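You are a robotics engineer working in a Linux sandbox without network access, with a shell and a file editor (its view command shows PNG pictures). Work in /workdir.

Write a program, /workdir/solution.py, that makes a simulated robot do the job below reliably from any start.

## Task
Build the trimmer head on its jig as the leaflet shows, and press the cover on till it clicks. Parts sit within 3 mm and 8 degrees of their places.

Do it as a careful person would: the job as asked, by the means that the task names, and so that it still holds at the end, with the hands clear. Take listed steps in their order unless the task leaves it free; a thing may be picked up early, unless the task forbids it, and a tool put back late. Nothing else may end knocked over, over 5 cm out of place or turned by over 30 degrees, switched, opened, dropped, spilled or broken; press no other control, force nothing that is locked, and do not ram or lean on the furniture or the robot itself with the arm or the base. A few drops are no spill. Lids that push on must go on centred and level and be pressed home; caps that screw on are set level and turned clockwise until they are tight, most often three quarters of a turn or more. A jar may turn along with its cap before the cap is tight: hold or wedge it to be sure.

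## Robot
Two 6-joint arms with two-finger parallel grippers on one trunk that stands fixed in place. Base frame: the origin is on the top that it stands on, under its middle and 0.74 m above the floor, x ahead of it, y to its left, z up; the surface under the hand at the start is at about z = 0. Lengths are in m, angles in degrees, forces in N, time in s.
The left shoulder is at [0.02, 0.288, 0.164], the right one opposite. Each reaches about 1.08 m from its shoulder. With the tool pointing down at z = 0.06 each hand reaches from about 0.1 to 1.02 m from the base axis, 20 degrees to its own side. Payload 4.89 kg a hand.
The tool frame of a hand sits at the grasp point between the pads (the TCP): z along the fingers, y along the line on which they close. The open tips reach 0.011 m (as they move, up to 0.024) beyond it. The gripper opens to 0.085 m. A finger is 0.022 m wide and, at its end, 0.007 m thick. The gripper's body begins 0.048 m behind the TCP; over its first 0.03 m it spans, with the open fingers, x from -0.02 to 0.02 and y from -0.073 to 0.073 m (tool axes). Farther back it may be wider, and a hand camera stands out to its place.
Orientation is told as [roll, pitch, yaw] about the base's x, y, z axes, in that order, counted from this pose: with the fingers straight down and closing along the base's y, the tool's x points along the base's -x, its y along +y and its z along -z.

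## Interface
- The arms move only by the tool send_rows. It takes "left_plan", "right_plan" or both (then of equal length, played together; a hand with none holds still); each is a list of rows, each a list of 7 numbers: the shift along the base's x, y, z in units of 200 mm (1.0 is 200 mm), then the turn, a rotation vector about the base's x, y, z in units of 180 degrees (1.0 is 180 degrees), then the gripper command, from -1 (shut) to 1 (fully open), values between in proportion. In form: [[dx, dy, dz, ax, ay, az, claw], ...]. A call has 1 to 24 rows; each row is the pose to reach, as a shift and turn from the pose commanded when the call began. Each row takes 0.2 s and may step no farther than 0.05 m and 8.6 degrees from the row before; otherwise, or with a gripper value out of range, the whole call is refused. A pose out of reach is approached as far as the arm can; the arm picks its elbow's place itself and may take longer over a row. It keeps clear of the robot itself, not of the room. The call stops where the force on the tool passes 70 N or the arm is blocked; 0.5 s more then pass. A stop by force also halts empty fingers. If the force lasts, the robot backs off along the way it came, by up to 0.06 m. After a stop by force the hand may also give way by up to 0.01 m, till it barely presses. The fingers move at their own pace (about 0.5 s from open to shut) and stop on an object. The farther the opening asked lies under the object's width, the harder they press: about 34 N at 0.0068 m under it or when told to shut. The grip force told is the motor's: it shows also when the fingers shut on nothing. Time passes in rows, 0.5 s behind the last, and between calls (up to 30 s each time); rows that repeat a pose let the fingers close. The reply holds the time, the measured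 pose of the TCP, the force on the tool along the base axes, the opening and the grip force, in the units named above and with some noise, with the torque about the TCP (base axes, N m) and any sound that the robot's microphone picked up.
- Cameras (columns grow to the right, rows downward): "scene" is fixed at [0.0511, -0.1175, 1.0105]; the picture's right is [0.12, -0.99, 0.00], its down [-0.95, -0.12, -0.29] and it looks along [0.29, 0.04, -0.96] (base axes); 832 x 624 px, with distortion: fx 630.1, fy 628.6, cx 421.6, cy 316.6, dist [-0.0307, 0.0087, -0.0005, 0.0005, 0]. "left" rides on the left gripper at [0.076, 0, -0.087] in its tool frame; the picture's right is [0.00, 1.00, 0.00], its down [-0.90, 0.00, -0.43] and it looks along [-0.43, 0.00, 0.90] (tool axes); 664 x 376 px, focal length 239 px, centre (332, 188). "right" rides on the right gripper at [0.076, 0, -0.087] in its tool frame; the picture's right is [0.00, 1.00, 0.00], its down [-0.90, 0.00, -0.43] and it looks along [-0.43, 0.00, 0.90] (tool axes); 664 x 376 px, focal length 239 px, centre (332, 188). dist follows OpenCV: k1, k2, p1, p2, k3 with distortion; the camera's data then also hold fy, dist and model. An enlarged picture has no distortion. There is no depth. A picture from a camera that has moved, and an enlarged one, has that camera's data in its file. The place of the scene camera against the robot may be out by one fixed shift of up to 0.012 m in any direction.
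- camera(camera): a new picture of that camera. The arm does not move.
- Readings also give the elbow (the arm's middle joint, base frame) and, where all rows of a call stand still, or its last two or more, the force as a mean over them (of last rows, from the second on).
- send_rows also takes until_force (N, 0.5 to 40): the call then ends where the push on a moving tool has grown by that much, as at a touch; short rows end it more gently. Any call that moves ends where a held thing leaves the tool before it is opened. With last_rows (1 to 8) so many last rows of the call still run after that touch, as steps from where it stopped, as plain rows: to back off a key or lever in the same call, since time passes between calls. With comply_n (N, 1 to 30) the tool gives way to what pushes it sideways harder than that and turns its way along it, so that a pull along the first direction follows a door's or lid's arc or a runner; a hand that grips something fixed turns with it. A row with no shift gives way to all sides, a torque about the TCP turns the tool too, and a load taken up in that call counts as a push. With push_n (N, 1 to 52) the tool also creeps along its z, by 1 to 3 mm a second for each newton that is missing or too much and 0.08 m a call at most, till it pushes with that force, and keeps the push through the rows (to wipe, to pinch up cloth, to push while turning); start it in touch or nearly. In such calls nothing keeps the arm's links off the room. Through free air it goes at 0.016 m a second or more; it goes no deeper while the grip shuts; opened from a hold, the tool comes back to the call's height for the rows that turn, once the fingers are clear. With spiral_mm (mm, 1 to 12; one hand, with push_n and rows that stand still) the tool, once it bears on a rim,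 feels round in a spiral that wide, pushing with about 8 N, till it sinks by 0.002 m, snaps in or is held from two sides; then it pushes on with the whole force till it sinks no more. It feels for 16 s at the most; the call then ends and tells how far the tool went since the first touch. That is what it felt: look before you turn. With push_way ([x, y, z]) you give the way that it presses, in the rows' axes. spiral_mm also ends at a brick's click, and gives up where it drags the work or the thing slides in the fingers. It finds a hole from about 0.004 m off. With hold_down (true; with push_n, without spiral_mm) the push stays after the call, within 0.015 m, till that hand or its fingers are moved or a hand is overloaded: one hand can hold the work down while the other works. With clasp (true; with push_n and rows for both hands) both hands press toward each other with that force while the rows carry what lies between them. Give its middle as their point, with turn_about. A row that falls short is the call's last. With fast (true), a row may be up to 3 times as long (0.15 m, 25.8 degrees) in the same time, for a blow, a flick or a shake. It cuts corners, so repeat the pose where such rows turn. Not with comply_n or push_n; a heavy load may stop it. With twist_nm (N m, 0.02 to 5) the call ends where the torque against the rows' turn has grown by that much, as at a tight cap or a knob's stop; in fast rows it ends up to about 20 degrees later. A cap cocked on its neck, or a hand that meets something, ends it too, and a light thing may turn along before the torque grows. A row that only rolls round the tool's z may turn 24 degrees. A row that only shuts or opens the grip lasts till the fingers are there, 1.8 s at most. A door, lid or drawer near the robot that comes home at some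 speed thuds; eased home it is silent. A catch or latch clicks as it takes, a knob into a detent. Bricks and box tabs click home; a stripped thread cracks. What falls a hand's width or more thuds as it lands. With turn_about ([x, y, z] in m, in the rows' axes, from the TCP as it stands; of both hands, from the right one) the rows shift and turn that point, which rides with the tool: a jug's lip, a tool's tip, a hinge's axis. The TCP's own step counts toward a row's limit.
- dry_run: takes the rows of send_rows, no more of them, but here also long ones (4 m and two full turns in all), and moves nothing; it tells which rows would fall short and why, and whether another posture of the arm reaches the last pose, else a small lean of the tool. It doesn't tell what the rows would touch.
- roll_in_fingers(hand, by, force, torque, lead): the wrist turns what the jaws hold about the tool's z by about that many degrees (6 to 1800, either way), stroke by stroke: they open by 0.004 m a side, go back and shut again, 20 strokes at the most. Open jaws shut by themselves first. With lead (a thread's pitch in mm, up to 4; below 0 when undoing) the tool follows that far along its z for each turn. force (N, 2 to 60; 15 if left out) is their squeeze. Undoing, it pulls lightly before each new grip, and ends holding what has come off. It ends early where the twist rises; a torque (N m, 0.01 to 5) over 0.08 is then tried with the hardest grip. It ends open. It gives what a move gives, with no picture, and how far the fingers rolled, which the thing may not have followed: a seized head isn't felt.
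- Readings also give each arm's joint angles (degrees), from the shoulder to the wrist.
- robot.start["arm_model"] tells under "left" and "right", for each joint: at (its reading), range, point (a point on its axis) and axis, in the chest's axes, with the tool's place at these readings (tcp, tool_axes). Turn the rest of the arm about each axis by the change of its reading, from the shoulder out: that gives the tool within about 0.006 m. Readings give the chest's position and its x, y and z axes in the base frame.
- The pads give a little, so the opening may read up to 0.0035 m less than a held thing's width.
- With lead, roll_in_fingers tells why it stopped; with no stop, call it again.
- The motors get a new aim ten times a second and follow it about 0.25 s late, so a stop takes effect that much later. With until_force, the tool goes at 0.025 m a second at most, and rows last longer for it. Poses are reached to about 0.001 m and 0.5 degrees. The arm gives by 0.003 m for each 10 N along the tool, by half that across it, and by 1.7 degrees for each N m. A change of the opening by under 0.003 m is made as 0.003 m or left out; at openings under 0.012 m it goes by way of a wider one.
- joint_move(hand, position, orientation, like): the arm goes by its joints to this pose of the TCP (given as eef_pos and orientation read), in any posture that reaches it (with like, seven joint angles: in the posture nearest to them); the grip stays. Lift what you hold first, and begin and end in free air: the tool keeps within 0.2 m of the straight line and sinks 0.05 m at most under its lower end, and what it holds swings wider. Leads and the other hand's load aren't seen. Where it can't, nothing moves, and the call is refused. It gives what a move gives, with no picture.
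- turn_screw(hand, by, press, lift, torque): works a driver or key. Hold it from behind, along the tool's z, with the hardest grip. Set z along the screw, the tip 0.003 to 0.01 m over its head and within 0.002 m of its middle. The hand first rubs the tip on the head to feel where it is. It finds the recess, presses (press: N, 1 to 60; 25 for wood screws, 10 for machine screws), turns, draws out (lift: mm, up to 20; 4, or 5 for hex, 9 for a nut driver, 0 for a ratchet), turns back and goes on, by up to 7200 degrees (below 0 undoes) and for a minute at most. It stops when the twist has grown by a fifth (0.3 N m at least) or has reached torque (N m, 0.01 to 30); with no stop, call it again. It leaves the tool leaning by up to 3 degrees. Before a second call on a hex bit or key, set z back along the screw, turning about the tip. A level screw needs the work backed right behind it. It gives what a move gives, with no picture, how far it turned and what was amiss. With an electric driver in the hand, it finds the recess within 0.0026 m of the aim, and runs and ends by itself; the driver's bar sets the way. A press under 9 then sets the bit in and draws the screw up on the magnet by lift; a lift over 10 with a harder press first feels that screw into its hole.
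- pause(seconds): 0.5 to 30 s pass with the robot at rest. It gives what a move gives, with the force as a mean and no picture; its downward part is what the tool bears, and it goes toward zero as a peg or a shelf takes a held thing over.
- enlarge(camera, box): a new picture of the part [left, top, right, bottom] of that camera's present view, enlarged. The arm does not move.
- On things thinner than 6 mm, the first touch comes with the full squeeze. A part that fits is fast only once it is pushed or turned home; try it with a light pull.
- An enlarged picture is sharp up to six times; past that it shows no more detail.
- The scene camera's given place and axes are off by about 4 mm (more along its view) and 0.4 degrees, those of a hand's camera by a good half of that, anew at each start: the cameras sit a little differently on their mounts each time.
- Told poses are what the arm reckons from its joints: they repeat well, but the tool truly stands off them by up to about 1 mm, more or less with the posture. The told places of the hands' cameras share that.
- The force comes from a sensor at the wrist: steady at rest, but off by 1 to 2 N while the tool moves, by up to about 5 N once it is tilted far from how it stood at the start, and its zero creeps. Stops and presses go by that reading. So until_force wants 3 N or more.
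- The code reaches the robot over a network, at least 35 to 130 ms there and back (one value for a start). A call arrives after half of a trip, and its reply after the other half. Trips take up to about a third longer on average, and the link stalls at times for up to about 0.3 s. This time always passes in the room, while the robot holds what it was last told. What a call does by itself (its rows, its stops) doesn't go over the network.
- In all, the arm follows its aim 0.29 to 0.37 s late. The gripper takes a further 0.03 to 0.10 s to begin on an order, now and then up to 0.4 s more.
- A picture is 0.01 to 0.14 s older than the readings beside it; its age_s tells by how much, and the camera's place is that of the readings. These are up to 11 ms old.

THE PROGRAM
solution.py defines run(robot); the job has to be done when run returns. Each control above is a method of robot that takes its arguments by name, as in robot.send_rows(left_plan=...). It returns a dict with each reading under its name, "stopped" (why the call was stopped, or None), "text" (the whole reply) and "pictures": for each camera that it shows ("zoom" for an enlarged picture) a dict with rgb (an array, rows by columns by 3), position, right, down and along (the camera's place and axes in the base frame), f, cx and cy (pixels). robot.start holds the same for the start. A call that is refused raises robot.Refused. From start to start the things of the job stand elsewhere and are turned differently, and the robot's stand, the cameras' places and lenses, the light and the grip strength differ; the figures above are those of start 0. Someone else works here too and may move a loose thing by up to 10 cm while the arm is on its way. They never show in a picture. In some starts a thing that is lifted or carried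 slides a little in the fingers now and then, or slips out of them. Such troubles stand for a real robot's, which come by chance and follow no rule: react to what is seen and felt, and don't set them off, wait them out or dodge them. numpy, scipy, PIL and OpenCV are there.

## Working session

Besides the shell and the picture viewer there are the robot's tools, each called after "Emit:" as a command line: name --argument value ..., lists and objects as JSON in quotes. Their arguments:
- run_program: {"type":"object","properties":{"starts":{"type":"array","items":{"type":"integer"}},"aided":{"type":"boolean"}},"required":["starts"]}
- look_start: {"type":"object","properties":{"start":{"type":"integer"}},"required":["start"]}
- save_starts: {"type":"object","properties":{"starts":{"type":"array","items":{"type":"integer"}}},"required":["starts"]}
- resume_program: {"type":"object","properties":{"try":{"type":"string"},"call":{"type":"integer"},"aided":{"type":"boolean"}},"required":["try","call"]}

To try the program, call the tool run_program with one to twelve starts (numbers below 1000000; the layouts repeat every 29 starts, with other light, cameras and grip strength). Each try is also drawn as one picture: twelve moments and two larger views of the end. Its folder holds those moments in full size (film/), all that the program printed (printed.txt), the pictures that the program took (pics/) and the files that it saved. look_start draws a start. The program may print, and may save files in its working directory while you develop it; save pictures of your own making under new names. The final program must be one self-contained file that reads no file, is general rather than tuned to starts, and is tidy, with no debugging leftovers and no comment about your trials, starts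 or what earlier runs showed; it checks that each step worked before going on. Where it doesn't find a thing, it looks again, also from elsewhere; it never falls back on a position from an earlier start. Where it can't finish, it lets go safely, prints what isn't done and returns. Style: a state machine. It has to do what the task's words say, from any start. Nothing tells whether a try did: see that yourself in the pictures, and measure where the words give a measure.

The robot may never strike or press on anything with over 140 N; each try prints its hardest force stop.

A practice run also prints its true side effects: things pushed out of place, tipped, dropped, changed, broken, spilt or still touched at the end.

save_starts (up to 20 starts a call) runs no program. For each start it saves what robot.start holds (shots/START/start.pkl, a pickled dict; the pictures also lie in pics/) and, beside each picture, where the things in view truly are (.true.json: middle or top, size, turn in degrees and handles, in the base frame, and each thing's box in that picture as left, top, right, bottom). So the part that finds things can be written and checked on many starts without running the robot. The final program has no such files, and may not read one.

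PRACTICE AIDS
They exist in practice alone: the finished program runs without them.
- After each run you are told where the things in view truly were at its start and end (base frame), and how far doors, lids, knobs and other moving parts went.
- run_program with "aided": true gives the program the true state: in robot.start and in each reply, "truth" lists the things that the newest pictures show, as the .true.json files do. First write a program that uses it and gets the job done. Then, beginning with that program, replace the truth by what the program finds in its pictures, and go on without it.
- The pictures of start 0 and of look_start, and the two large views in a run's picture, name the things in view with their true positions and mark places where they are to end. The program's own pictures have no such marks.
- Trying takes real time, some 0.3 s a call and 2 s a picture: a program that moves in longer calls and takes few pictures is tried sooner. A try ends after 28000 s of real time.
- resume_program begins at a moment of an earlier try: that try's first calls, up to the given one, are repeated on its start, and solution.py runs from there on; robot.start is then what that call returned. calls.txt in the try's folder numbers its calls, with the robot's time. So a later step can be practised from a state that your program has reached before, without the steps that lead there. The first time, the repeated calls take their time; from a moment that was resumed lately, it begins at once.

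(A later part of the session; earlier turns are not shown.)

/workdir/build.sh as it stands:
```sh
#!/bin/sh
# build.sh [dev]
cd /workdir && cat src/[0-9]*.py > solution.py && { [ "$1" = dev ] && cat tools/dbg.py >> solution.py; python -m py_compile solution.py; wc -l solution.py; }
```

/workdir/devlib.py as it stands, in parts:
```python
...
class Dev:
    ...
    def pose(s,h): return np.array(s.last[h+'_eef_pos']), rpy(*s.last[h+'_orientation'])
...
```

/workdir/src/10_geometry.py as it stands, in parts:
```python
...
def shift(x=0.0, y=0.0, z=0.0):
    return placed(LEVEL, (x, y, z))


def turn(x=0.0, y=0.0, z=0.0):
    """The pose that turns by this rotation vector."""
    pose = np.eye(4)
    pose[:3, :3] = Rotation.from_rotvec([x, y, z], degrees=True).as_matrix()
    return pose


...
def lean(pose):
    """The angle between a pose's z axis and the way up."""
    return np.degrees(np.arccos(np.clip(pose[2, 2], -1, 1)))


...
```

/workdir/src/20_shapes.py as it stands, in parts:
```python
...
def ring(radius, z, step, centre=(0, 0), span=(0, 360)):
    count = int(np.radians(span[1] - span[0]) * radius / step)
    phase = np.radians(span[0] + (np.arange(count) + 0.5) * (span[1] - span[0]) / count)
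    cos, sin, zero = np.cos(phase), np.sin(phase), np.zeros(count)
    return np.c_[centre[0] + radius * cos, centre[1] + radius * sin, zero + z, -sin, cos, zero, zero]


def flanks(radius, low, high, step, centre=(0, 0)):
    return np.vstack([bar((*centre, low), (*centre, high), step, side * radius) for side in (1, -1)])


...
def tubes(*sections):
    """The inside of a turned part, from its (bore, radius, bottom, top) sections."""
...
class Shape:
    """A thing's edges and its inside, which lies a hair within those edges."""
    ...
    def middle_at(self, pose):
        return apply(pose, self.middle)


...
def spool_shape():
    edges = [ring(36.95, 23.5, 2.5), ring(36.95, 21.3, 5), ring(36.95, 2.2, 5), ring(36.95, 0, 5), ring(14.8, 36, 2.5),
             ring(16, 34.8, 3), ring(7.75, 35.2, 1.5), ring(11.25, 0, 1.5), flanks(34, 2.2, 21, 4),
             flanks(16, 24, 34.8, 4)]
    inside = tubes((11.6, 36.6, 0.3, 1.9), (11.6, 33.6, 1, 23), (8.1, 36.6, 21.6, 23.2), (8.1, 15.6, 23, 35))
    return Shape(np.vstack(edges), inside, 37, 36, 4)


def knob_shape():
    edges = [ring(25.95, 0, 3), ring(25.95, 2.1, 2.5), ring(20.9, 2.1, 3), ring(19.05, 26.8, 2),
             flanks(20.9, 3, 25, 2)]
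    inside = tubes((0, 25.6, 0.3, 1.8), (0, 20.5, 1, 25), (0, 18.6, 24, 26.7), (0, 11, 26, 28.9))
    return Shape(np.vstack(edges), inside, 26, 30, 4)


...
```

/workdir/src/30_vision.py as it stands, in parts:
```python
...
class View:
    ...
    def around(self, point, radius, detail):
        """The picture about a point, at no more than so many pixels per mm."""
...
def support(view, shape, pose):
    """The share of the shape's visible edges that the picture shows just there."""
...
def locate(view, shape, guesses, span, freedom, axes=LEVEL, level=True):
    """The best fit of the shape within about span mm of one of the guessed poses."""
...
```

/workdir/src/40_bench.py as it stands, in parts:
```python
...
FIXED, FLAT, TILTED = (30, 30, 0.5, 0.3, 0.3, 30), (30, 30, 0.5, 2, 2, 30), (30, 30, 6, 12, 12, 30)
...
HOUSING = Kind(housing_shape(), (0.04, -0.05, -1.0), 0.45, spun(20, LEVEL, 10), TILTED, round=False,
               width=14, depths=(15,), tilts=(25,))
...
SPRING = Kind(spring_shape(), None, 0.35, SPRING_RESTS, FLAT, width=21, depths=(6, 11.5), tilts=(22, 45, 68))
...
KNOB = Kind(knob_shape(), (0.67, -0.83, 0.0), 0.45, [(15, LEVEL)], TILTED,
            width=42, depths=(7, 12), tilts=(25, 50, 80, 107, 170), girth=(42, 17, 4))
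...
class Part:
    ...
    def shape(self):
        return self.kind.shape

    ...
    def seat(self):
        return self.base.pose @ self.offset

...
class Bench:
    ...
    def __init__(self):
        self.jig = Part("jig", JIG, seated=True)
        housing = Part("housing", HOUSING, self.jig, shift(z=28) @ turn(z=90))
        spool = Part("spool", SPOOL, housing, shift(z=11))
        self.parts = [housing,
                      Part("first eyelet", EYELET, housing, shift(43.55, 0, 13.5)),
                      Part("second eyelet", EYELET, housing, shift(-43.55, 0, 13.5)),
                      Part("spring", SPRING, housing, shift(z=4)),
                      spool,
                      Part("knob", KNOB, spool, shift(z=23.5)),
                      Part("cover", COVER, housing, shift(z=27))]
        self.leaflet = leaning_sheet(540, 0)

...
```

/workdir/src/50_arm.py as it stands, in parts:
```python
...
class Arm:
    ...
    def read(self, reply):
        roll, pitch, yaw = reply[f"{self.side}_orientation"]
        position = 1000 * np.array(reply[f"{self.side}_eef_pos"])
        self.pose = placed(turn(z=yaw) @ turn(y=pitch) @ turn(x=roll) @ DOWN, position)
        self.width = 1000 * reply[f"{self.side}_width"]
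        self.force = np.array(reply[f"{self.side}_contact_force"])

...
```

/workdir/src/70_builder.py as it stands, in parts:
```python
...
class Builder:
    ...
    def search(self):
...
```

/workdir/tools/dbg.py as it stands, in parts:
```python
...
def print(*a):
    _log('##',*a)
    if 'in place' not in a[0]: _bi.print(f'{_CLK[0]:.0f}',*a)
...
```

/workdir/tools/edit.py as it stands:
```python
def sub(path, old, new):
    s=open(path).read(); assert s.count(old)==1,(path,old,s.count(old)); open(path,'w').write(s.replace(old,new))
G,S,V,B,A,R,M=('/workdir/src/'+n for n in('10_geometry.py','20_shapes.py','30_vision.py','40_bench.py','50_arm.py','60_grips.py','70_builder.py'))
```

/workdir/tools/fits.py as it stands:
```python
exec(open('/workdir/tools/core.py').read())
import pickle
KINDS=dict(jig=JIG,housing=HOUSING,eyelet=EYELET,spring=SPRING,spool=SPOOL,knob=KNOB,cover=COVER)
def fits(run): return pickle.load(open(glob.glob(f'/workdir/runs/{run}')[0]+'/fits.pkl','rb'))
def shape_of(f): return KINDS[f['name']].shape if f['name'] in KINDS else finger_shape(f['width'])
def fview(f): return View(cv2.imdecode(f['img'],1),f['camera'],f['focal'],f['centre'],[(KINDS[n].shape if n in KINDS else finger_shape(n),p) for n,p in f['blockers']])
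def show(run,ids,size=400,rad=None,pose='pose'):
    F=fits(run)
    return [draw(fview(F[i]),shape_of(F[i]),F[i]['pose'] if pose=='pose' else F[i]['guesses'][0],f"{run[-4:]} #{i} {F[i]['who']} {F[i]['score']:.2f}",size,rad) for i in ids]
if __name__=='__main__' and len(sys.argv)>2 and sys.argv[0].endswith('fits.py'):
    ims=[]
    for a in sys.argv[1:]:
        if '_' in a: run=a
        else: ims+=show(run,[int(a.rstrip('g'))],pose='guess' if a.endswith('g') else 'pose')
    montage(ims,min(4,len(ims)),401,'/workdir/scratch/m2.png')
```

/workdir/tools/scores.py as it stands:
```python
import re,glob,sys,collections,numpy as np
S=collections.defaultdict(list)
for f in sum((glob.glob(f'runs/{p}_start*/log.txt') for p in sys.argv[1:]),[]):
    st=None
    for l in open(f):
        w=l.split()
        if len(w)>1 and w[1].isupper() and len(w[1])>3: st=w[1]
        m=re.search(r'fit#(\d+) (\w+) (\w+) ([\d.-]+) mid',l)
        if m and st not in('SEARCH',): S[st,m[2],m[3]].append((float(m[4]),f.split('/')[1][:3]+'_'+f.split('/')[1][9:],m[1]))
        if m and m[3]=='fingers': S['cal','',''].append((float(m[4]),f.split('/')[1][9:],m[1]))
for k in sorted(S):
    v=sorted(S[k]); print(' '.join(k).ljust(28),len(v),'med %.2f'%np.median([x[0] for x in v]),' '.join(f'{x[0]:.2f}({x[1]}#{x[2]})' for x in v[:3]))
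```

View /workdir/scratch/m2.png

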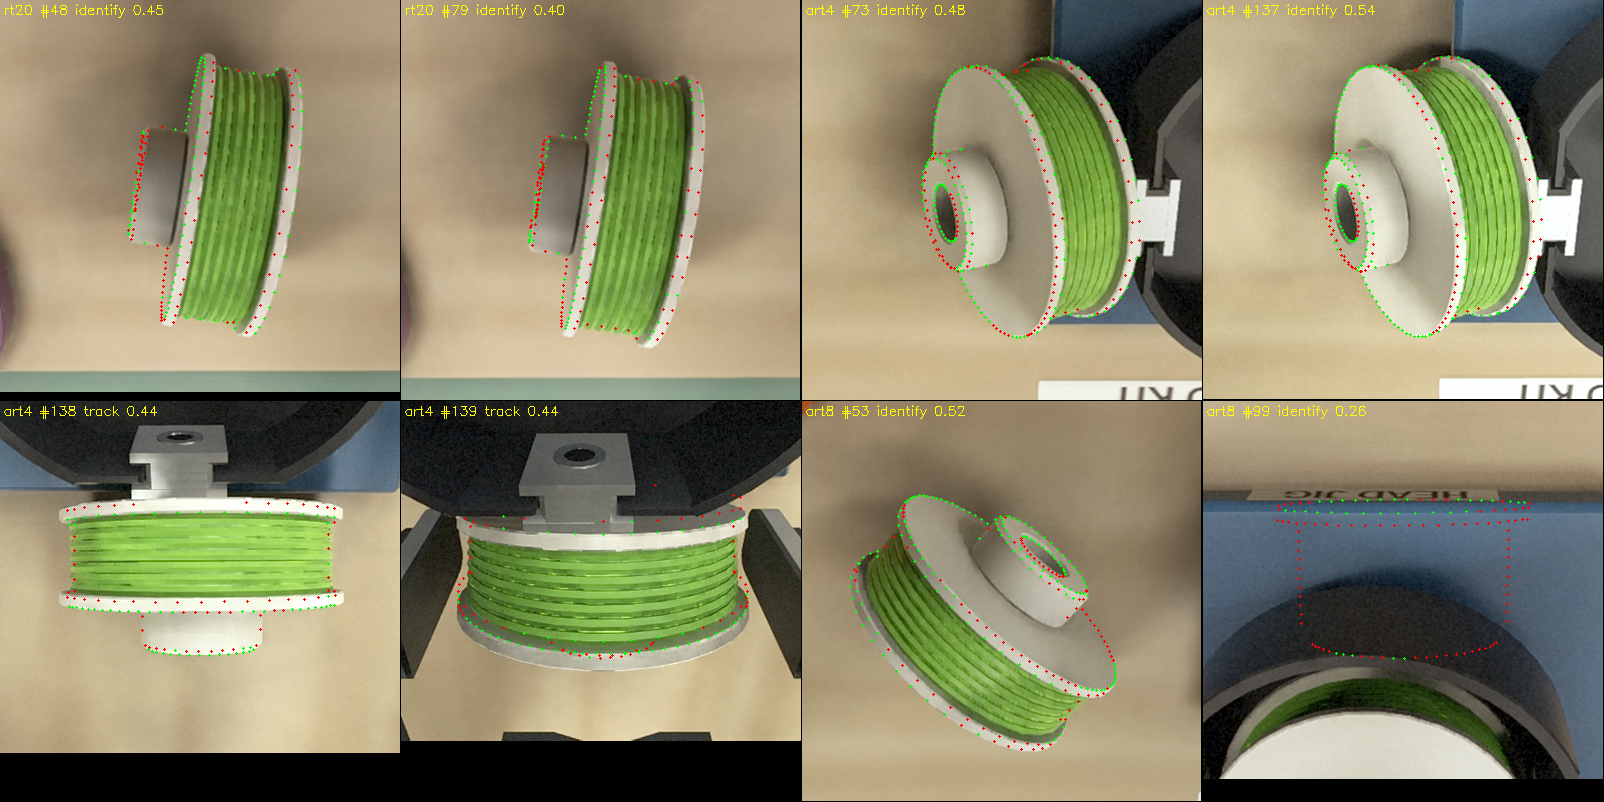

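```bash
cd /workdir && cat > scratch/fl.py <<'E'
import sys; sys.argv=['x']
exec(open('/workdir/tools/fits.py').read())
def sp(t1,t2,R,top=23.5):
    edges = [ring(36.95, top, 2.5), ring(36.95, top-t2, 5), ring(36.95, t1, 5), ring(36.95, 0, 5), ring(14.8, 36, 2.5),
             ring(16, 34.8, 3), ring(7.75, 35.2, 1.5), ring(11.25, 0, 1.5), flanks(R, t1, 21, 4),
             flanks(16, 24, 34.8, 4)]
    inside = tubes((11.6, 36.6, 0.3, t1-.3), (11.6, R-.4, 1, 23), (8.1, 36.6, top-t2+.3, top-.3), (8.1, 15.6, 23, 35))
    return Shape(np.vstack(edges), inside, 37, 36, 4)
cases=[('017_start20',48),('017_start20',79),('017_start4',73),('017_start4',138),('017_start8',53),('016_start16',50),('017_start20',37),('017_start20',38),('017_start20',43)]
D=[fits(r)[i] for r,i in cases]
for a in [(2.2,2.2,34),(2.6,2.6,34),(3,3,34),(3.4,3.4,34),(3,3,33.3),(3,3,34.6),(3,3,34,24),(3,3,34,23)]:
    S=sp(*a); print(a,[round(locate(fview(f),S,[f['pose']],4,TILTED).score,2) for f in D])
E
python scratch/fl.py
```

```text
(2.2, 2.2, 34) [0.45, 0.4, 0.48, 0.45, 0.52, 0.55, 0.64, 0.67, 0.64]
(2.6, 2.6, 34) [0.53, 0.5, 0.51, 0.47, 0.56, 0.63, 0.64, 0.66, 0.63]
(3, 3, 34) [0.55, 0.49, 0.51, 0.58, 0.52, 0.59, 0.64, 0.64, 0.62]
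(3.4, 3.4, 34) [0.46, 0.43, 0.51, 0.41, 0.49, 0.44, 0.63, 0.65, 0.62]
(3, 3, 33.3) [0.53, 0.49, 0.51, 0.58, 0.52, 0.53, 0.64, 0.64, 0.62]
(3, 3, 34.6) [0.53, 0.5, 0.52, 0.59, 0.53, 0.58, 0.64, 0.64, 0.62]
(3, 3, 34, 24) [0.6, 0.59, 0.59, 0.64, 0.64, 0.65, 0.63, 0.68, 0.62]
(3, 3, 34, 23) [0.46, 0.47, 0.43, 0.45, 0.44, 0.53, 0.63, 0.63, 0.62]
```

```bash
cd /workdir && cat > scratch/fl2.py <<'E'
exec(open('/workdir/scratch/fl.py').read().split("cases=")[0])
import os
old,new=sp(2.2,2.2,34),sp(3,3,34,24)
res={}
for r in sorted(glob.glob('/workdir/runs/013_*'))+sorted(glob.glob('/workdir/runs/017_start[157]')):
    F=fits(os.path.basename(r))
    for f in F:
        if f['name']=='spool' and f['score']>0.3:
            v=fview(f); a=locate(v,old,[f['pose']],4,f['freedom'],f['axes'],f['level']); b=locate(v,new,[f['pose']],4,f['freedom'],f['axes'],f['level'])
            res.setdefault(f['who'],[]).append((a.score,b.score,*(b.pose-a.pose)[:3,3],b.pose[2,3]))
for k,v in res.items():
    v=np.array(v); print(k,len(v),'mean',v.mean(0).round(2),'min',v.min(0).round(2))
E
python scratch/fl2.py; grep -h "knob" runs/013_*/log.txt | grep "track" | awk '{print $5,$6,$7,$8,$9}' | grep " 8[0-9]\.[0-9]\]" | head -12
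```

```text
identify 22 mean [ 0.69  0.68 -0.14  0.16 -0.12  9.43] min [ 0.63  0.62 -0.31 -0.06 -0.49  8.09]
track 50 mean [ 0.66  0.65 -0.21 -0.02 -0.17 27.92] min [ 0.57  0.57 -0.35 -0.16 -0.41  9.38]
sight_load 11 mean [ 0.63  0.62 -0.04 -0.01 -0.29 91.26] min [ 0.53  0.55 -0.12 -0.09 -0.49 90.1 ]
find 13 mean [ 0.71  0.7  -0.13  0.09 -0.2  13.23] min [ 0.67  0.65 -0.32 -0.13 -0.66  9.15]
0.67 mid[375.6 -1.3 87.6] lean
0.68 mid[325.8 100.1 87.8] lean
0.60 mid[326. 50.3 87.2] lean
0.66 mid[376.2 0.5 87.6] lean
0.68 mid[375.1 -0.5 87.4] lean
0.67 mid[376.3 100.2 87.7] lean
0.68 mid[325.4 99.9 88.1] lean
0.66 mid[326.3 100. 86.8] lean
```

```bash
cd /workdir && python - <<'E'
exec(open('/workdir/tools/edit.py').read())
sub(S,'''    edges = [ring(36.95, 23.5, 2.5), ring(36.95, 21.3, 5), ring(36.95, 2.2, 5), ring(36.95, 0, 5), ring(14.8, 36, 2.5),
             ring(16, 34.8, 3), ring(7.75, 35.2, 1.5), ring(11.25, 0, 1.5), flanks(34, 2.2, 21, 4),
             flanks(16, 24, 34.8, 4)]
    inside = tubes((11.6, 36.6, 0.3, 1.9), (11.6, 33.6, 1, 23), (8.1, 36.6, 21.6, 23.2), (8.1, 15.6, 23, 35))
''','''    edges = [ring(36.95, 24, 2.5), ring(36.95, 21, 5), ring(36.95, 3, 5), ring(36.95, 0, 5), ring(14.8, 36, 2.5),
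             ring(16, 34.8, 3), ring(7.75, 35.2, 1.5), ring(11.25, 0, 1.5), flanks(34, 3, 21, 4),
             flanks(16, 24, 34.8, 4)]
    inside = tubes((11.6, 36.6, 0.3, 2.7), (11.6, 33.6, 1, 23), (8.1, 36.6, 21.3, 23.7), (8.1, 15.6, 23, 35))
''')
sub(S,'''    edges = [ring(25.95, 0, 3), ring(25.95, 2.1, 2.5), ring(20.9, 2.1, 3), ring(19.05, 26.8, 2),
''','''    edges = [ring(25.95, 0, 3), ring(17.3, 0, 2), ring(25.95, 2.1, 2.5), ring(20.9, 2.1, 3), ring(19.05, 26.8, 2),
''')
sub(B,'spool, shift(z=23.5))','spool, shift(z=24))')
E
cat > scratch/kn.py <<'E'
import sys; sys.argv=['x']
exec(open('/workdir/tools/fits.py').read())
for r,i in [('017_start9',60),('017_start9',99),('017_start9',103),('017_start16',53),('017_start16',58),('017_start8',119)]:
    f=fits(r)[i]; a=locate(replace(fview(f),in_sight=.75),KNOB.shape,[f['pose']],4,TILTED); print(r,i,round(f['score'],2),round(a.score,2),KNOB.shape.middle_at(a.pose).round(1),round(lean(a.pose)))
import os
v=[]
for r in sorted(glob.glob('/workdir/runs/013_*')):
    for f in fits(os.path.basename(r)):
        if f['name']=='knob' and f['score']>0.3: v.append((f['score'],support(fview(f).around(KNOB.shape.middle_at(f['pose']),50,4),KNOB.shape,f['pose'])))
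print(np.mean(v,0),np.min(v,0))
E
cat tools/core.py | head -20; python scratch/kn.py
```

```text
import glob,sys
sys.path.insert(0,'/workdir/tools')
for _f in sorted(glob.glob('/workdir/src/[0-9]*.py')): exec(compile(open(_f).read(),_f,'exec'))
from data import load,bgr
from montage import montage
def tool_of(e):
    T=np.eye(4); T[:3,:3]=Rotation.from_euler('xyz',e['ori'],degrees=True).as_matrix()@np.diag([-1,1,-1]); T[:3,3]=np.array(e['pos'])*1000; return T
def view_of(e,cal=np.eye(4),fingers=True):
    p=e['pic']; C=np.eye(4); C[:3,:3]=Rotation.from_matrix(np.array([p['right'],p['down'],p['along']]).T).as_matrix(); C[:3,3]=p['position']*1000
    return View(p['rgb'],C@cal,p['f'],np.array([p['cx'],p['cy']])-0.5,[(finger_shape(e['w']*1000),tool_of(e))] if fingers else [])
def draw(view,shape,pose,label='',size=300,rad=None):
    v=view.around(apply(pose,shape.middle),rad or shape.reach*1.25,99); k=size/max(v.rgb.shape[:2])
    im=cv2.resize((255*(v.rgb[...,::-1]/255.)**0.6).astype(np.uint8),None,fx=k,fy=k,interpolation=cv2.INTER_CUBIC)
    P,n=outline(v,shape,pose)
    if len(P):
        off,q=nearest_edges(v,v.project(P),n,1.5)
        for a,g in zip(v.project(P),q*np.exp(-(off/1.1)**2)): cv2.circle(im,tuple(int(round((x+.5)*k-.5)) for x in a),1,(0,255,0) if g>.4 else (0,0,255),-1)
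    out=np.zeros((size+1,size+1,3),np.uint8); out[:im.shape[0],:im.shape[1]]=im
    cv2.putText(out,label,(3,14),0,0.45,(0,255,255),1); return out
def calib(e):
017_start9 60 0.79 0.62 [218.7   6.3 -14.7] 179
017_start9 99 0.65 0.41 [379.7   1.1  97.6] 178
017_start9 103 0.63 0.41 [381.2   0.5 100.2] 178
017_start16 53 0.79 0.61 [ 319.8 -188.8   25.2] 172
017_start16 58 0.61 0.52 [ 318.6 -179.8   29.9] 108
017_start8 119 0.53 0.53 [ 384.9 -102.7   30.8] 106
[0.68 0.69] [0.54 0.55]
```

```bash
cd /workdir && ./build.sh dev; awk 'length>120{print FILENAME": "FNR": "length}' src/*.py
```

```text
1445 solution.py
```

Emit:
run_program --starts '[156,129,130,131,134,139,141,142,120,125,117,122]'

```text
start 156: the program ran to its end; ended at 238 s after 207 calls; force stops 0; side effects: none; picture: runs/018_start156/film.png
truly, at the start (base frame, m): head housing middle [0.337, 0.243, 0.03], turned -108.0 degrees; line eyelet middle [0.277, 0.369, 0.021], turned 42.0 degrees; line eyelet middle [0.227, 0.189, 0.021], turned -80.0 degrees; wound spool middle [0.43, -0.059, 0.028], turned 155.0 degrees; bump knob middle [0.259, -0.015, 0.025], turned 135.0 degrees; head cover middle [0.402, -0.239, 0.02], turned -46.0 degrees; head leaflet middle [0.597, 0.088, 0.133], turned -89.0 degrees; head jig middle [0.325, 0.1, 0.029], turned -90.0 degrees; head kit board middle [0.325, 0.1, 0.009], turned -90.0 degrees
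truly, at the end (base frame, m): head housing middle [0.325, 0.1, 0.058], turned -89.0 degrees; line eyelet middle [0.324, 0.143, 0.063], turned 91.0 degrees; line eyelet middle [0.326, 0.056, 0.063], turned -89.0 degrees; wound spool middle [0.325, 0.1, 0.067], turned 153.0 degrees; bump knob middle [0.325, 0.1, 0.088], turned 134.0 degrees; head cover middle [0.325, 0.1, 0.078], turned -47.0 degrees; towel middle [0.288, 0.654, 0.022], its own corners [[0.257, 0.736, 0.003], [0.18, 0.659, 0.008], [0.399, 0.598, 0.003], [0.345, 0.724, 0.021]], 25% lying open; head jig middle [0.325, 0.1, 0.029], turned -90.0 degrees; head kit board middle [0.325, 0.1, 0.009], turned -90.0 degrees
238 the head is built and its cover has clicked

start 129: the program ran to its end; ended at 251 s after 205 calls; force stops 0; side effects: none; picture: runs/018_start129/film.png
truly, at the start (base frame, m): head housing middle [0.419, 0.192, 0.03], turned -107.0 degrees; line eyelet middle [0.308, 0.259, 0.021], turned 125.0 degrees; line eyelet middle [0.278, 0.067, 0.021], turned 112.0 degrees; feed spring middle [0.236, -0.102, 0.01], turned 90.0 degrees; wound spool middle [0.375, -0.151, 0.028], turned -164.0 degrees; bump knob middle [0.351, -0.239, 0.025], turned 95.0 degrees; head cover middle [0.402, -0.355, 0.019], turned 93.0 degrees; head leaflet middle [0.627, 0.045, 0.133], turned -88.0 degrees; head jig middle [0.375, 0.0, 0.029], turned -90.0 degrees; head kit board middle [0.375, 0.0, 0.009], turned -90.0 degrees
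truly, at the end (base frame, m): head housing middle [0.375, 0.0, 0.058], turned -89.0 degrees; line eyelet middle [0.376, -0.044, 0.063], turned 91.0 degrees; wound spool middle [0.375, 0.0, 0.067], turned -165.0 degrees; bump knob middle [0.376, 0.001, 0.088], turned 94.0 degrees; head cover middle [0.375, 0.0, 0.078], turned 92.0 degrees; towel middle [0.338, 0.554, 0.022], its own corners [[0.307, 0.636, 0.003], [0.23, 0.559, 0.008], [0.449, 0.498, 0.003], [0.395, 0.624, 0.021]], 25% lying open
251 the head is built and its cover has clicked

start 130: the simulator could not run this start; take another

start 131: the program ran to its end; ended at 301 s after 219 calls; force stops 0; side effects: none; picture: runs/018_start131/film.png
truly, at the start (base frame, m): head housing middle [0.455, 0.265, 0.03], turned 43.0 degrees; line eyelet middle [0.303, 0.298, 0.021], turned -170.0 degrees; line eyelet middle [0.229, 0.162, 0.01], turned 72.0 degrees; feed spring middle [0.244, 0.064, 0.01], turned 2.0 degrees; wound spool middle [0.425, -0.09, 0.028], turned -90.0 degrees; bump knob middle [0.323, -0.26, 0.025], turned 43.0 degrees; head cover middle [0.458, -0.245, 0.022], turned -141.0 degrees; head leaflet middle [0.645, 0.05, 0.133], turned -90.0 degrees; head jig middle [0.375, 0.05, 0.029], turned -90.0 degrees; head kit board middle [0.375, 0.05, 0.009], turned -90.0 degrees
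truly, at the end (base frame, m): head housing middle [0.376, 0.05, 0.058], turned 90.0 degrees; line eyelet middle [0.376, 0.093, 0.063], turned -90.0 degrees; line eyelet middle [0.376, 0.006, 0.063], turned 91.0 degrees; wound spool middle [0.376, 0.05, 0.067], turned -90.0 degrees; bump knob middle [0.376, 0.05, 0.088], turned 43.0 degrees; head cover middle [0.376, 0.05, 0.078], turned -126.0 degrees; towel middle [0.338, 0.604, 0.022], its own corners [[0.307, 0.686, 0.003], [0.23, 0.609, 0.008], [0.449, 0.548, 0.003], [0.395, 0.674, 0.021]], 25% lying open
301 the head is built and its cover has clicked

start 134: the program ran to its end; ended at 226 s after 180 calls; force stops 0; side effects: none; picture: runs/018_start134/film.png
truly, at the start (base frame, m): head housing middle [0.4, 0.166, 0.03], turned -9.0 degrees; line eyelet middle [0.309, 0.266, 0.021], turned -17.0 degrees; line eyelet middle [0.219, 0.048, 0.021], turned 119.0 degrees; feed spring middle [0.169, -0.142, 0.01], turned 77.0 degrees; wound spool middle [0.451, -0.076, 0.027], turned -90.0 degrees; bump knob middle [0.273, -0.271, 0.025], turned 119.0 degrees; head cover middle [0.399, -0.273, 0.023], turned -70.0 degrees; head leaflet middle [0.595, 0.0, 0.133], turned -90.0 degrees
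truly, at the end (base frame, m): head housing middle [0.325, 0.0, 0.058], turned -90.0 degrees; line eyelet middle [0.325, -0.044, 0.063], turned -90.0 degrees; wound spool middle [0.325, 0.0, 0.067], turned -90.0 degrees; bump knob middle [0.324, 0.0, 0.088], turned 119.0 degrees; head cover middle [0.325, 0.0, 0.078], turned -69.0 degrees; towel middle [0.288, 0.554, 0.022], its own corners [[0.257, 0.636, 0.003], [0.18, 0.559, 0.008], [0.399, 0.498, 0.003], [0.345, 0.624, 0.021]], 25% lying open
226 the head is built and its cover has clicked

start 139: the program ran to its end; ended at 253 s after 203 calls; force stops 0; side effects: none; picture: runs/018_start139/film.png
truly, at the start (base frame, m): head housing middle [0.353, 0.242, 0.03], turned 11.0 degrees; line eyelet middle [0.213, 0.133, 0.021], turned -150.0 degrees; line eyelet middle [0.269, 0.299, 0.021], turned 172.0 degrees; feed spring middle [0.206, 0.066, 0.02], turned -30.0 degrees; wound spool middle [0.333, -0.07, 0.028], turned 84.0 degrees; bump knob middle [0.265, -0.165, 0.025], turned -90.0 degrees; head cover middle [0.31, -0.293, 0.021], turned -89.0 degrees; head leaflet middle [0.579, 0.068, 0.133], turned -87.0 degrees; head jig middle [0.325, 0.05, 0.029], turned -90.0 degrees; head kit board middle [0.325, 0.05, 0.009], turned -90.0 degrees
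truly, at the end (base frame, m): head housing middle [0.326, 0.05, 0.058], turned 90.0 degrees; line eyelet middle [0.326, 0.093, 0.063], turned -90.0 degrees; line eyelet middle [0.326, 0.007, 0.063], turned 90.0 degrees; wound spool middle [0.326, 0.05, 0.067], turned 83.0 degrees; bump knob middle [0.326, 0.05, 0.088], turned -117.0 degrees; head cover middle [0.326, 0.05, 0.078], turned -90.0 degrees; towel middle [0.288, 0.604, 0.022], its own corners [[0.257, 0.686, 0.003], [0.18, 0.609, 0.008], [0.399, 0.548, 0.003], [0.345, 0.674, 0.021]], 25% lying open
171 grasp: the knob has been moved
175 inspect: the knob is not where it was
253 the head is built and its cover has clicked

start 141: the program ran to its end; ended at 281 s after 225 calls; force stops 0; side effects: none; picture: runs/018_start141/film.png
truly, at the start (base frame, m): head housing middle [0.412, 0.213, 0.03], turned 112.0 degrees; line eyelet middle [0.213, 0.101, 0.021], turned 125.0 degrees; line eyelet middle [0.325, 0.277, 0.021], turned -28.0 degrees; feed spring middle [0.181, 0.026, 0.01], turned -92.0 degrees; wound spool middle [0.432, -0.14, 0.028], turned 18.0 degrees; bump knob middle [0.276, -0.201, 0.025], turned 130.0 degrees; head cover middle [0.404, -0.286, 0.023], turned 123.0 degrees; head leaflet middle [0.597, 0.009, 0.133], turned -91.0 degrees; head jig middle [0.325, 0.0, 0.029], turned -90.0 degrees; head kit board middle [0.325, 0.0, 0.009], turned -90.0 degrees
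truly, at the end (base frame, m): head housing middle [0.326, 0.0, 0.058], turned 90.0 degrees; line eyelet middle [0.326, -0.044, 0.063], turned -90.0 degrees; wound spool middle [0.326, 0.0, 0.067], turned 18.0 degrees; bump knob middle [0.326, 0.0, 0.088], turned 133.0 degrees; head cover middle [0.326, 0.0, 0.078], turned 123.0 degrees; towel middle [0.288, 0.554, 0.022], its own corners [[0.257, 0.636, 0.003], [0.18, 0.559, 0.008], [0.399, 0.498, 0.003], [0.345, 0.624, 0.021]], 25% lying open
281 the head is built and its cover has clicked

start 142: the program ran to its end; ended at 268 s after 218 calls; force stops 0; side effects: none; picture: runs/018_start142/film.png
truly, at the start (base frame, m): head housing middle [0.465, 0.168, 0.03], turned 87.0 degrees; line eyelet middle [0.31, 0.288, 0.021], turned 162.0 degrees; line eyelet middle [0.298, 0.096, 0.021], turned 22.0 degrees; feed spring middle [0.231, -0.07, 0.01], turned -91.0 degrees; wound spool middle [0.477, -0.13, 0.028], turned 73.0 degrees; bump knob middle [0.288, -0.186, 0.025], turned 171.0 degrees; head cover middle [0.43, -0.295, 0.023], turned -111.0 degrees; head leaflet middle [0.646, -0.001, 0.133], turned -88.0 degrees; head jig middle [0.375, 0.0, 0.029], turned -90.0 degrees; head kit board middle [0.375, 0.0, 0.009], turned -90.0 degrees
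truly, at the end (base frame, m): head housing middle [0.375, 0.0, 0.058], turned 90.0 degrees; line eyelet middle [0.375, -0.044, 0.063], turned 90.0 degrees; line eyelet middle [0.376, 0.044, 0.063], turned 90.0 degrees; wound spool middle [0.375, 0.0, 0.067], turned 71.0 degrees; bump knob middle [0.375, 0.0, 0.088], turned 170.0 degrees; head cover middle [0.375, 0.0, 0.078], turned -113.0 degrees; towel middle [0.338, 0.554, 0.022], its own corners [[0.307, 0.636, 0.003], [0.23, 0.559, 0.008], [0.449, 0.498, 0.003], [0.395, 0.624, 0.021]], 25% lying open
19 inspect: the housing is not where it was
268 the head is built and its cover has clicked

start 120: the program ran to its end; ended at 223 s after 180 calls; force stops 0; side effects: none; picture: runs/018_start120/film.png
truly, at the start (base frame, m): head housing middle [0.36, 0.155, 0.03], turned -90.0 degrees; line eyelet middle [0.265, 0.098, 0.021], turned -131.0 degrees; line eyelet middle [0.316, 0.233, 0.021], turned 39.0 degrees; feed spring middle [0.186, 0.037, 0.01], turned -154.0 degrees; wound spool middle [0.343, -0.211, 0.028], turned 17.0 degrees; head cover middle [0.376, -0.342, 0.021], turned -165.0 degrees; head leaflet middle [0.583, 0.013, 0.133], turned -95.0 degrees; head jig middle [0.325, 0.0, 0.029], turned -90.0 degrees; head kit board middle [0.325, 0.0, 0.009], turned -90.0 degrees
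truly, at the end (base frame, m): head housing middle [0.325, 0.0, 0.058], turned -90.0 degrees; line eyelet middle [0.325, 0.043, 0.063], turned -90.0 degrees; line eyelet middle [0.326, -0.044, 0.063], turned 90.0 degrees; wound spool middle [0.325, 0.0, 0.067], turned 18.0 degrees; bump knob middle [0.325, 0.0, 0.088], turned 149.0 degrees; head cover middle [0.325, 0.0, 0.078], turned -165.0 degrees; towel middle [0.288, 0.554, 0.022], its own corners [[0.257, 0.636, 0.003], [0.18, 0.559, 0.008], [0.399, 0.498, 0.003], [0.345, 0.624, 0.021]], 25% lying open
223 the head is built and its cover has clicked

start 125: the program ran to its end; ended at 245 s after 188 calls; force stops 0; side effects: none; picture: runs/018_start125/film.png
truly, at the start (base frame, m): head housing middle [0.403, 0.145, 0.03], turned 94.0 degrees; line eyelet middle [0.436, 0.236, 0.021], turned -1.0 degrees; line eyelet middle [0.468, 0.222, 0.021], turned 56.0 degrees; feed spring middle [0.291, -0.157, 0.02], turned 82.0 degrees; wound spool middle [0.398, -0.13, 0.028], turned -115.0 degrees; bump knob middle [0.259, 0.054, 0.025], turned -107.0 degrees; head cover middle [0.448, -0.311, 0.022], turned -25.0 degrees; head leaflet middle [0.623, -0.005, 0.133], turned -91.0 degrees; head jig middle [0.375, 0.0, 0.029], turned -90.0 degrees; head kit board middle [0.375, 0.0, 0.009], turned -90.0 degrees
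truly, at the end (base frame, m): head housing middle [0.376, 0.0, 0.058], turned 91.0 degrees; line eyelet middle [0.376, -0.044, 0.063], turned -90.0 degrees; line eyelet middle [0.375, 0.043, 0.063], turned 91.0 degrees; wound spool middle [0.375, 0.0, 0.067], turned -114.0 degrees; bump knob middle [0.375, 0.0, 0.088], turned -106.0 degrees; head cover middle [0.376, 0.0, 0.078], turned -24.0 degrees; towel middle [0.338, 0.554, 0.022], its own corners [[0.307, 0.636, 0.003], [0.23, 0.559, 0.008], [0.449, 0.498, 0.003], [0.395, 0.624, 0.021]], 25% lying open
244 the head is built and its cover has clicked

start 117: the program ran to its end; ended at 225 s after 179 calls; force stops 0; side effects: none; picture: runs/018_start117/film.png
truly, at the start (base frame, m): head housing middle [0.406, 0.196, 0.03], turned -101.0 degrees; line eyelet middle [0.227, 0.121, 0.021], turned -24.0 degrees; line eyelet middle [0.314, 0.326, 0.021], turned -162.0 degrees; feed spring middle [0.166, -0.064, 0.01], turned 115.0 degrees; wound spool middle [0.375, -0.09, 0.028], turned -90.0 degrees; bump knob middle [0.306, -0.188, 0.025], turned 178.0 degrees; head cover middle [0.377, -0.299, 0.02], turned 71.0 degrees; head leaflet middle [0.597, 0.012, 0.133], turned -88.0 degrees; head jig middle [0.325, 0.05, 0.029], turned -90.0 degrees; head kit board middle [0.325, 0.05, 0.009], turned -90.0 degrees
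truly, at the end (base frame, m): head housing middle [0.325, 0.05, 0.058], turned -89.0 degrees; line eyelet middle [0.326, 0.006, 0.063], turned -90.0 degrees; bump knob middle [0.326, 0.051, 0.088], turned 179.0 degrees; head cover middle [0.325, 0.05, 0.078], turned 74.0 degrees
225 the head is built and its cover has clicked

start 122: the program ran to its end; ended at 232 s after 183 calls; force stops 0; side effects: none; picture: runs/018_start122/film.png
truly, at the start (base frame, m): head housing middle [0.429, 0.096, 0.03], turned 15.0 degrees; line eyelet middle [0.41, 0.191, 0.021], turned 88.0 degrees; line eyelet middle [0.362, 0.23, 0.021], turned 41.0 degrees; feed spring middle [0.244, -0.024, 0.01], turned 136.0 degrees; wound spool middle [0.439, -0.202, 0.028], turned 89.0 degrees; bump knob middle [0.387, -0.306, 0.025], turned 51.0 degrees; head cover middle [0.498, -0.385, 0.019], turned 83.0 degrees; head leaflet middle [0.622, 0.064, 0.133], turned -90.0 degrees; head jig middle [0.375, -0.05, 0.029], turned -90.0 degrees; head kit board middle [0.375, -0.05, 0.009], turned -90.0 degrees
truly, at the end (base frame, m): head housing middle [0.376, -0.05, 0.058], turned 91.0 degrees; line eyelet middle [0.375, -0.006, 0.063], turned 91.0 degrees; line eyelet middle [0.376, -0.094, 0.063], turned 90.0 degrees; wound spool middle [0.376, -0.05, 0.067], turned 90.0 degrees; bump knob middle [0.376, -0.05, 0.088], turned 53.0 degrees; head cover middle [0.376, -0.05, 0.078], turned 85.0 degrees; towel middle [0.338, 0.504, 0.022], its own corners [[0.307, 0.586, 0.003], [0.23, 0.509, 0.008], [0.449, 0.448, 0.003], [0.395, 0.574, 0.021]], 25% lying open
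232 the head is built and its cover has clicked
```

```bash
cd /workdir && rm -rf old/src_018 && cp -r src old/src_018; python tools/scores.py 018 | head -50; awk '$1<36' runs/018_start142/log.txt | grep -v "fit#.* find" | cut -c1-170 | tail -18
```

```text
CHECK calibrate fingers      5 med 0.84 0.79(018_139#28) 0.80(018_142#46) 0.84(018_139#19)
CHECK track cover            11 med 0.68 0.56(018_142#67) 0.64(018_122#57) 0.64(018_129#58)
CHECK track eyelet           22 med 0.67 0.61(018_139#29) 0.61(018_156#33) 0.63(018_131#23)
CHECK track housing          11 med 0.63 0.58(018_156#23) 0.60(018_139#20) 0.61(018_122#19)
CHECK track knob             11 med 0.68 0.62(018_142#61) 0.65(018_122#50) 0.66(018_129#52)
CHECK track spool            11 med 0.70 0.66(018_142#55) 0.68(018_134#43) 0.69(018_125#50)
CHECK track spring           11 med 0.50 0.48(018_141#45) 0.48(018_156#45) 0.49(018_120#38)
GRASP track cover            22 med 0.67 0.58(018_131#57) 0.59(018_131#58) 0.59(018_142#64)
GRASP track eyelet           50 med 0.72 0.62(018_131#31) 0.64(018_125#27) 0.64(018_131#25)
GRASP track housing          22 med 0.62 0.57(018_156#18) 0.59(018_139#16) 0.59(018_156#19)
GRASP track knob             23 med 0.71 0.02(018_139#51) 0.64(018_142#57) 0.65(018_125#54)
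GRASP track spool            22 med 0.68 0.60(018_142#51) 0.61(018_134#40) 0.61(018_142#50)
GRASP track spring           30 med 0.49 0.37(018_142#39) 0.39(018_141#39) 0.41(018_129#34)
INSERT sight_load cover      11 med 0.59 0.46(018_142#65) 0.55(018_122#55) 0.57(018_125#62)
INSERT sight_load eyelet     22 med 0.66 0.58(018_139#26) 0.59(018_131#33) 0.60(018_156#37)
INSERT sight_load housing    11 med 0.61 0.52(018_139#17) 0.57(018_125#23) 0.57(018_156#20)
INSERT sight_load knob       11 med 0.66 0.52(018_142#59) 0.60(018_131#53) 0.65(018_129#50)
INSERT sight_load spool      11 med 0.65 0.59(018_142#52) 0.63(018_125#48) 0.63(018_131#46)
INSERT sight_load spring     11 med 0.47 0.43(018_139#41) 0.44(018_122#36) 0.46(018_141#43)
INSERT track housing         55 med 0.52 0.33(018_131#60) 0.40(018_142#53) 0.40(018_142#66)
INSERT track jig             11 med 0.71 0.56(018_122#18) 0.59(018_139#18) 0.68(018_131#16)
INSERT track spool           11 med 0.59 0.56(018_142#60) 0.57(018_134#48) 0.58(018_117#45)
INSPECT calibrate fingers    10 med 0.84 0.76(018_142#40) 0.80(018_142#36) 0.83(018_142#48)
INSPECT find cover           14 med 0.68 0.62(018_142#62) 0.65(018_129#53) 0.65(018_131#56)
INSPECT find eyelet          28 med 0.73 0.37(018_134#18) 0.37(018_139#22) 0.37(018_141#21)
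INSPECT find housing         12 med 0.70 0.08(018_142#15) 0.67(018_139#14) 0.68(018_156#17)
INSPECT find knob            16 med 0.69 0.01(018_139#52) 0.62(018_142#56) 0.68(018_120#45)
INSPECT find spool           14 med 0.69 0.64(018_142#49) 0.65(018_134#37) 0.65(018_134#38)
INSPECT find spring          18 med 0.50 0.37(018_142#37) 0.43(018_122#33) 0.43(018_141#34)
cal                          38 med 0.88 0.76(142#40) 0.79(139#28) 0.80(142#36)
   7.0    r n8  at [ 392.6 -189.7  420.8] rv[-0.1 11.  -0.1] err[-0.2  0.4 -0. ] w 85.1 F[ 0.9  0.3 -0.2]  
   7.0    fit#1 calibrate fingers 0.84 mid[ 391.8 -189.9  424.1] lean 169.1 yaw 179.8 d[-1.7 -0.2 -1.6]
   7.0 INSPECT housing left cpu 6
  16.8    r n8  at [ 380.  -399.9  330.4] rv[ 0.1  0.1 -0.1] err[0.  0.1 0.4] w 85.1 F[-0.2  0.1  0.6]  
  19.3    l n9  at [464.4 167.5 114.8] rv[-0.1 -0.1 -0.1] err[-0.9 -0.   0.2] w 85.1 F[ 0.6 -0.1  0.5]  
  19.3 ## inspect: the housing is not where it was
  19.3 RECOVER housing left cpu 7
  20.9    l n1  at [464.4 167.5 114.8] rv[-0.1 -0.1 -0.1] err[-0.6 -0.   0.2] w 85.1 F[ 0.4 -0.1  0.6]  
  20.9 SEARCH housing left cpu 7
  23.6    l n9  at [393.6 189.5 420.4] rv[ 0.  11.  -0.1] err[ 0.   0.2 -0.1] w 85.1 F[ 0.7  0.4 -0.5]  
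  26.1    r n8  at [ 391.6 -190.   424. ] rv[-0.  11.   0.1] err[-0.3 -0.  -0.1] w 85.1 F[ 0.2  0.3 -0.3]  
  26.1    fit#16 calibrate fingers 0.84 mid[ 391.6 -190.   424. ] lean 169.0 yaw -179.9 d[-1.  -0.  -4.9]
  26.1 INSPECT housing left cpu 8
  29.8    r n8  at [ 379.5 -399.9  330.3] rv[0.  0.  0.1] err[-0.5  0.1  0.3] w 85.1 F[ 0.2  0.2 -0.9]  
  32.4    l n9  at [401.1 206.3 114.5] rv[ 0.   0.2 -0.2] err[ 0.1  0.  -0. ] w 85.1 F[ 0.4 -0.1  0.2]  
  32.4 GRASP housing left cpu 8
  32.4    grips [(0.0, 'FIT', 34, '[400.4 207.1  48.8] rv[-0.  -0.  -5.9]'), (3.7, 'FIT', 34, '[400.4 207.1  48.8] rv[ -0.    0.  174.1]')]
  34.6    l n2  at [401.2 206.4 114.5] rv[ 0.   0.2 -0.2] err[ 0.1  0.1 -0. ] w 33.9 F[ 0.6 -0.1  0.1]  
```

```bash
cd /workdir && cat > scratch/sc.py <<'E'
import re,glob,numpy as np,collections
T=collections.defaultdict(list);Fa=collections.defaultdict(list)
for f in sorted(glob.glob('runs/01[3678]_*/log.txt')):
    L=open(f).read().split('\n'); rows=[];state='';first=True
    for l in L:
        m=re.match(r'\s*[\d.]+ ([A-Z_]+) ',l)
        if m: state=m.group(1)
        if state=='INSPECT' and rows: first=False
        m=re.search(r'fit#(\d+) (\w+) (\w+) ([\d.]+) mid\[(.*?)\]',l)
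        if m: rows.append((state,first and state=='SEARCH',m.group(2),m.group(3),float(m.group(4)),np.array(m.group(5).split(),float),m.group(1)))
    for name in('spring','eyelet','housing','spool','knob','cover'):
        true=[r[5] for r in rows if r[3]==name and r[0] in('INSPECT','GRASP') and r[4]>0.33]
        S=[r for r in rows if r[0]=='SEARCH' and r[1] and r[3]==name and r[2] in('find','identify')]
        if not true: continue
        best={}
        for r in S:
            d=[np.linalg.norm((r[5]-t)[:2]) for t in true]; k=int(np.argmin(d))
            if d[k]<12: key=tuple((true[k][:2]/15).round()); best[key]=max(best.get(key,(0,'')),(r[4],f[5:-8]+'#'+r[6]))
            elif d[k]>25: Fa[name].append((r[4],f[5:-8]+'#'+r[6]))
        T[name]+=list(best.values())
for n in T: print(n,'true',len(T[n]),sorted(T[n])[:5],'\n    false',len(Fa[n]),sorted(Fa[n])[::-1][:5])
E
python scratch/sc.py; python tools/fits.py 018_start142 37 39 65 018_start141 34
```

```text
spring true 34 [(0.45, '013_start98#12'), (0.45, '016_start16#7'), (0.46, '016_start3#8'), (0.46, '017_start16#7'), (0.46, '018_start141#10')] 
    false 26 [(0.21, '013_start98#14'), (0.2, '017_start5#10'), (0.19, '018_start141#8'), (0.19, '018_start129#10'), (0.19, '013_start98#24')]
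eyelet true 66 [(0.58, '018_start156#11'), (0.59, '013_start110#16'), (0.59, '018_start139#12'), (0.61, '016_start3#11'), (0.62, '013_start111#10')] 
    false 41 [(0.47, '013_start114#13'), (0.46, '013_start114#12'), (0.43, '013_start114#16'), (0.43, '013_start114#15'), (0.43, '013_start114#14')]
housing true 32 [(0.68, '013_start114#4'), (0.68, '013_start115#4'), (0.68, '017_start8#4'), (0.69, '017_start5#3'), (0.7, '016_start12#3')] 
    false 2 [(0.75, '018_start142#4'), (0.75, '018_start142#3')]
spool true 33 [(0.6, '018_start156#5'), (0.67, '013_start110#4'), (0.67, '017_start7#4'), (0.68, '013_start127#5'), (0.68, '017_start16#4')] 
    false 3 [(0.03, '018_start142#6'), (0.03, '018_start142#5'), (0.03, '018_start129#4')]
knob true 30 [(0.66, '018_start125#6'), (0.67, '018_start120#5'), (0.68, '017_start9#5'), (0.69, '013_start110#5'), (0.71, '013_start109#6')] 
    false 3 [(0.11, '018_start122#6'), (0.1, '016_start0#6'), (0.09, '018_start122#5')]
cover true 29 [(0.55, '017_start5#8'), (0.58, '016_start2#7'), (0.58, '017_start7#6'), (0.6, '016_start3#7'), (0.61, '017_start8#7')] 
    false 0 []
```

View /workdir/scratch/m2.png

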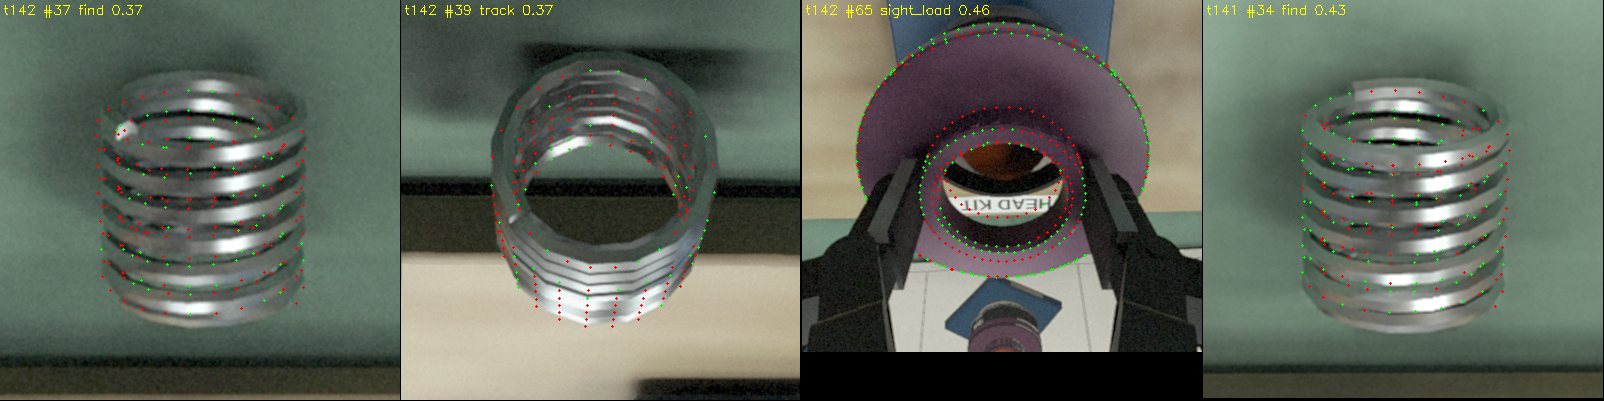

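```bash
cd /workdir && cat > scratch/sp.py <<'E'
import sys; sys.argv=['x']
exec(open('/workdir/tools/fits.py').read())
import os,re
out=[]
for r in sorted(glob.glob('/workdir/runs/01[38]_*/fits.pkl')):
    run=r.split('/')[-2]; F=fits(run)
    c=[f for f in F if f['name']=='housing' and f['who']=='track' and f['freedom'][0]==10]
    if not c: continue
    f=c[0]; v=fview(f); v=replace(v,blockers=v.blockers+[(HOUSING.shape,f['pose'])]); seat=f['pose']@shift(z=4)
    out.append(round(locate(v,SPRING.shape,[seat@turn(z=s) for s in range(0,360,60)],6,(10,10,1,3,3,30)).score,2))
print(out)
E
python scratch/sp.py
```

```text
[0.13, 0.13, 0.1, 0.13, 0.12, 0.1, 0.1, 0.12, 0.14, 0.11, 0.13, 0.13, 0.12, 0.1, 0.14, 0.13, 0.12, 0.12, 0.14]
```

```bash
cd /workdir && ls runs/018_start142/pics | head -12; cat runs/018_start142/pics/$(ls runs/018_start142/pics | grep json | sed -n 5p); cat tools/data.py | head -30
```

```text
000_left.json
000_left.png
000_right.json
000_right.png
000_scene.json
000_scene.png
001_left.json
001_left.png
002_right.json
002_right.png
007_zoom.json
007_zoom.png
{"position": [0.5388, -0.2518, 0.4349], "right": [-0.0006, 1.0, -0.0006], "down": [0.9025, 0.0008, 0.4307], "along": [0.4307, -0.0003, -0.9025], "f": 238.8, "cx": 332.0, "cy": 188.0, "age_s": 0.028}import pickle,glob,numpy as np,cv2
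def load(pat='runs/007_start*'):
    return {int(d.split('start')[-1]):pickle.load(open(d+'/data.pkl','rb')) for d in sorted(glob.glob('/workdir/'+pat))}
def bgr(e): return np.ascontiguousarray(e['pic']['rgb'][...,::-1])
```

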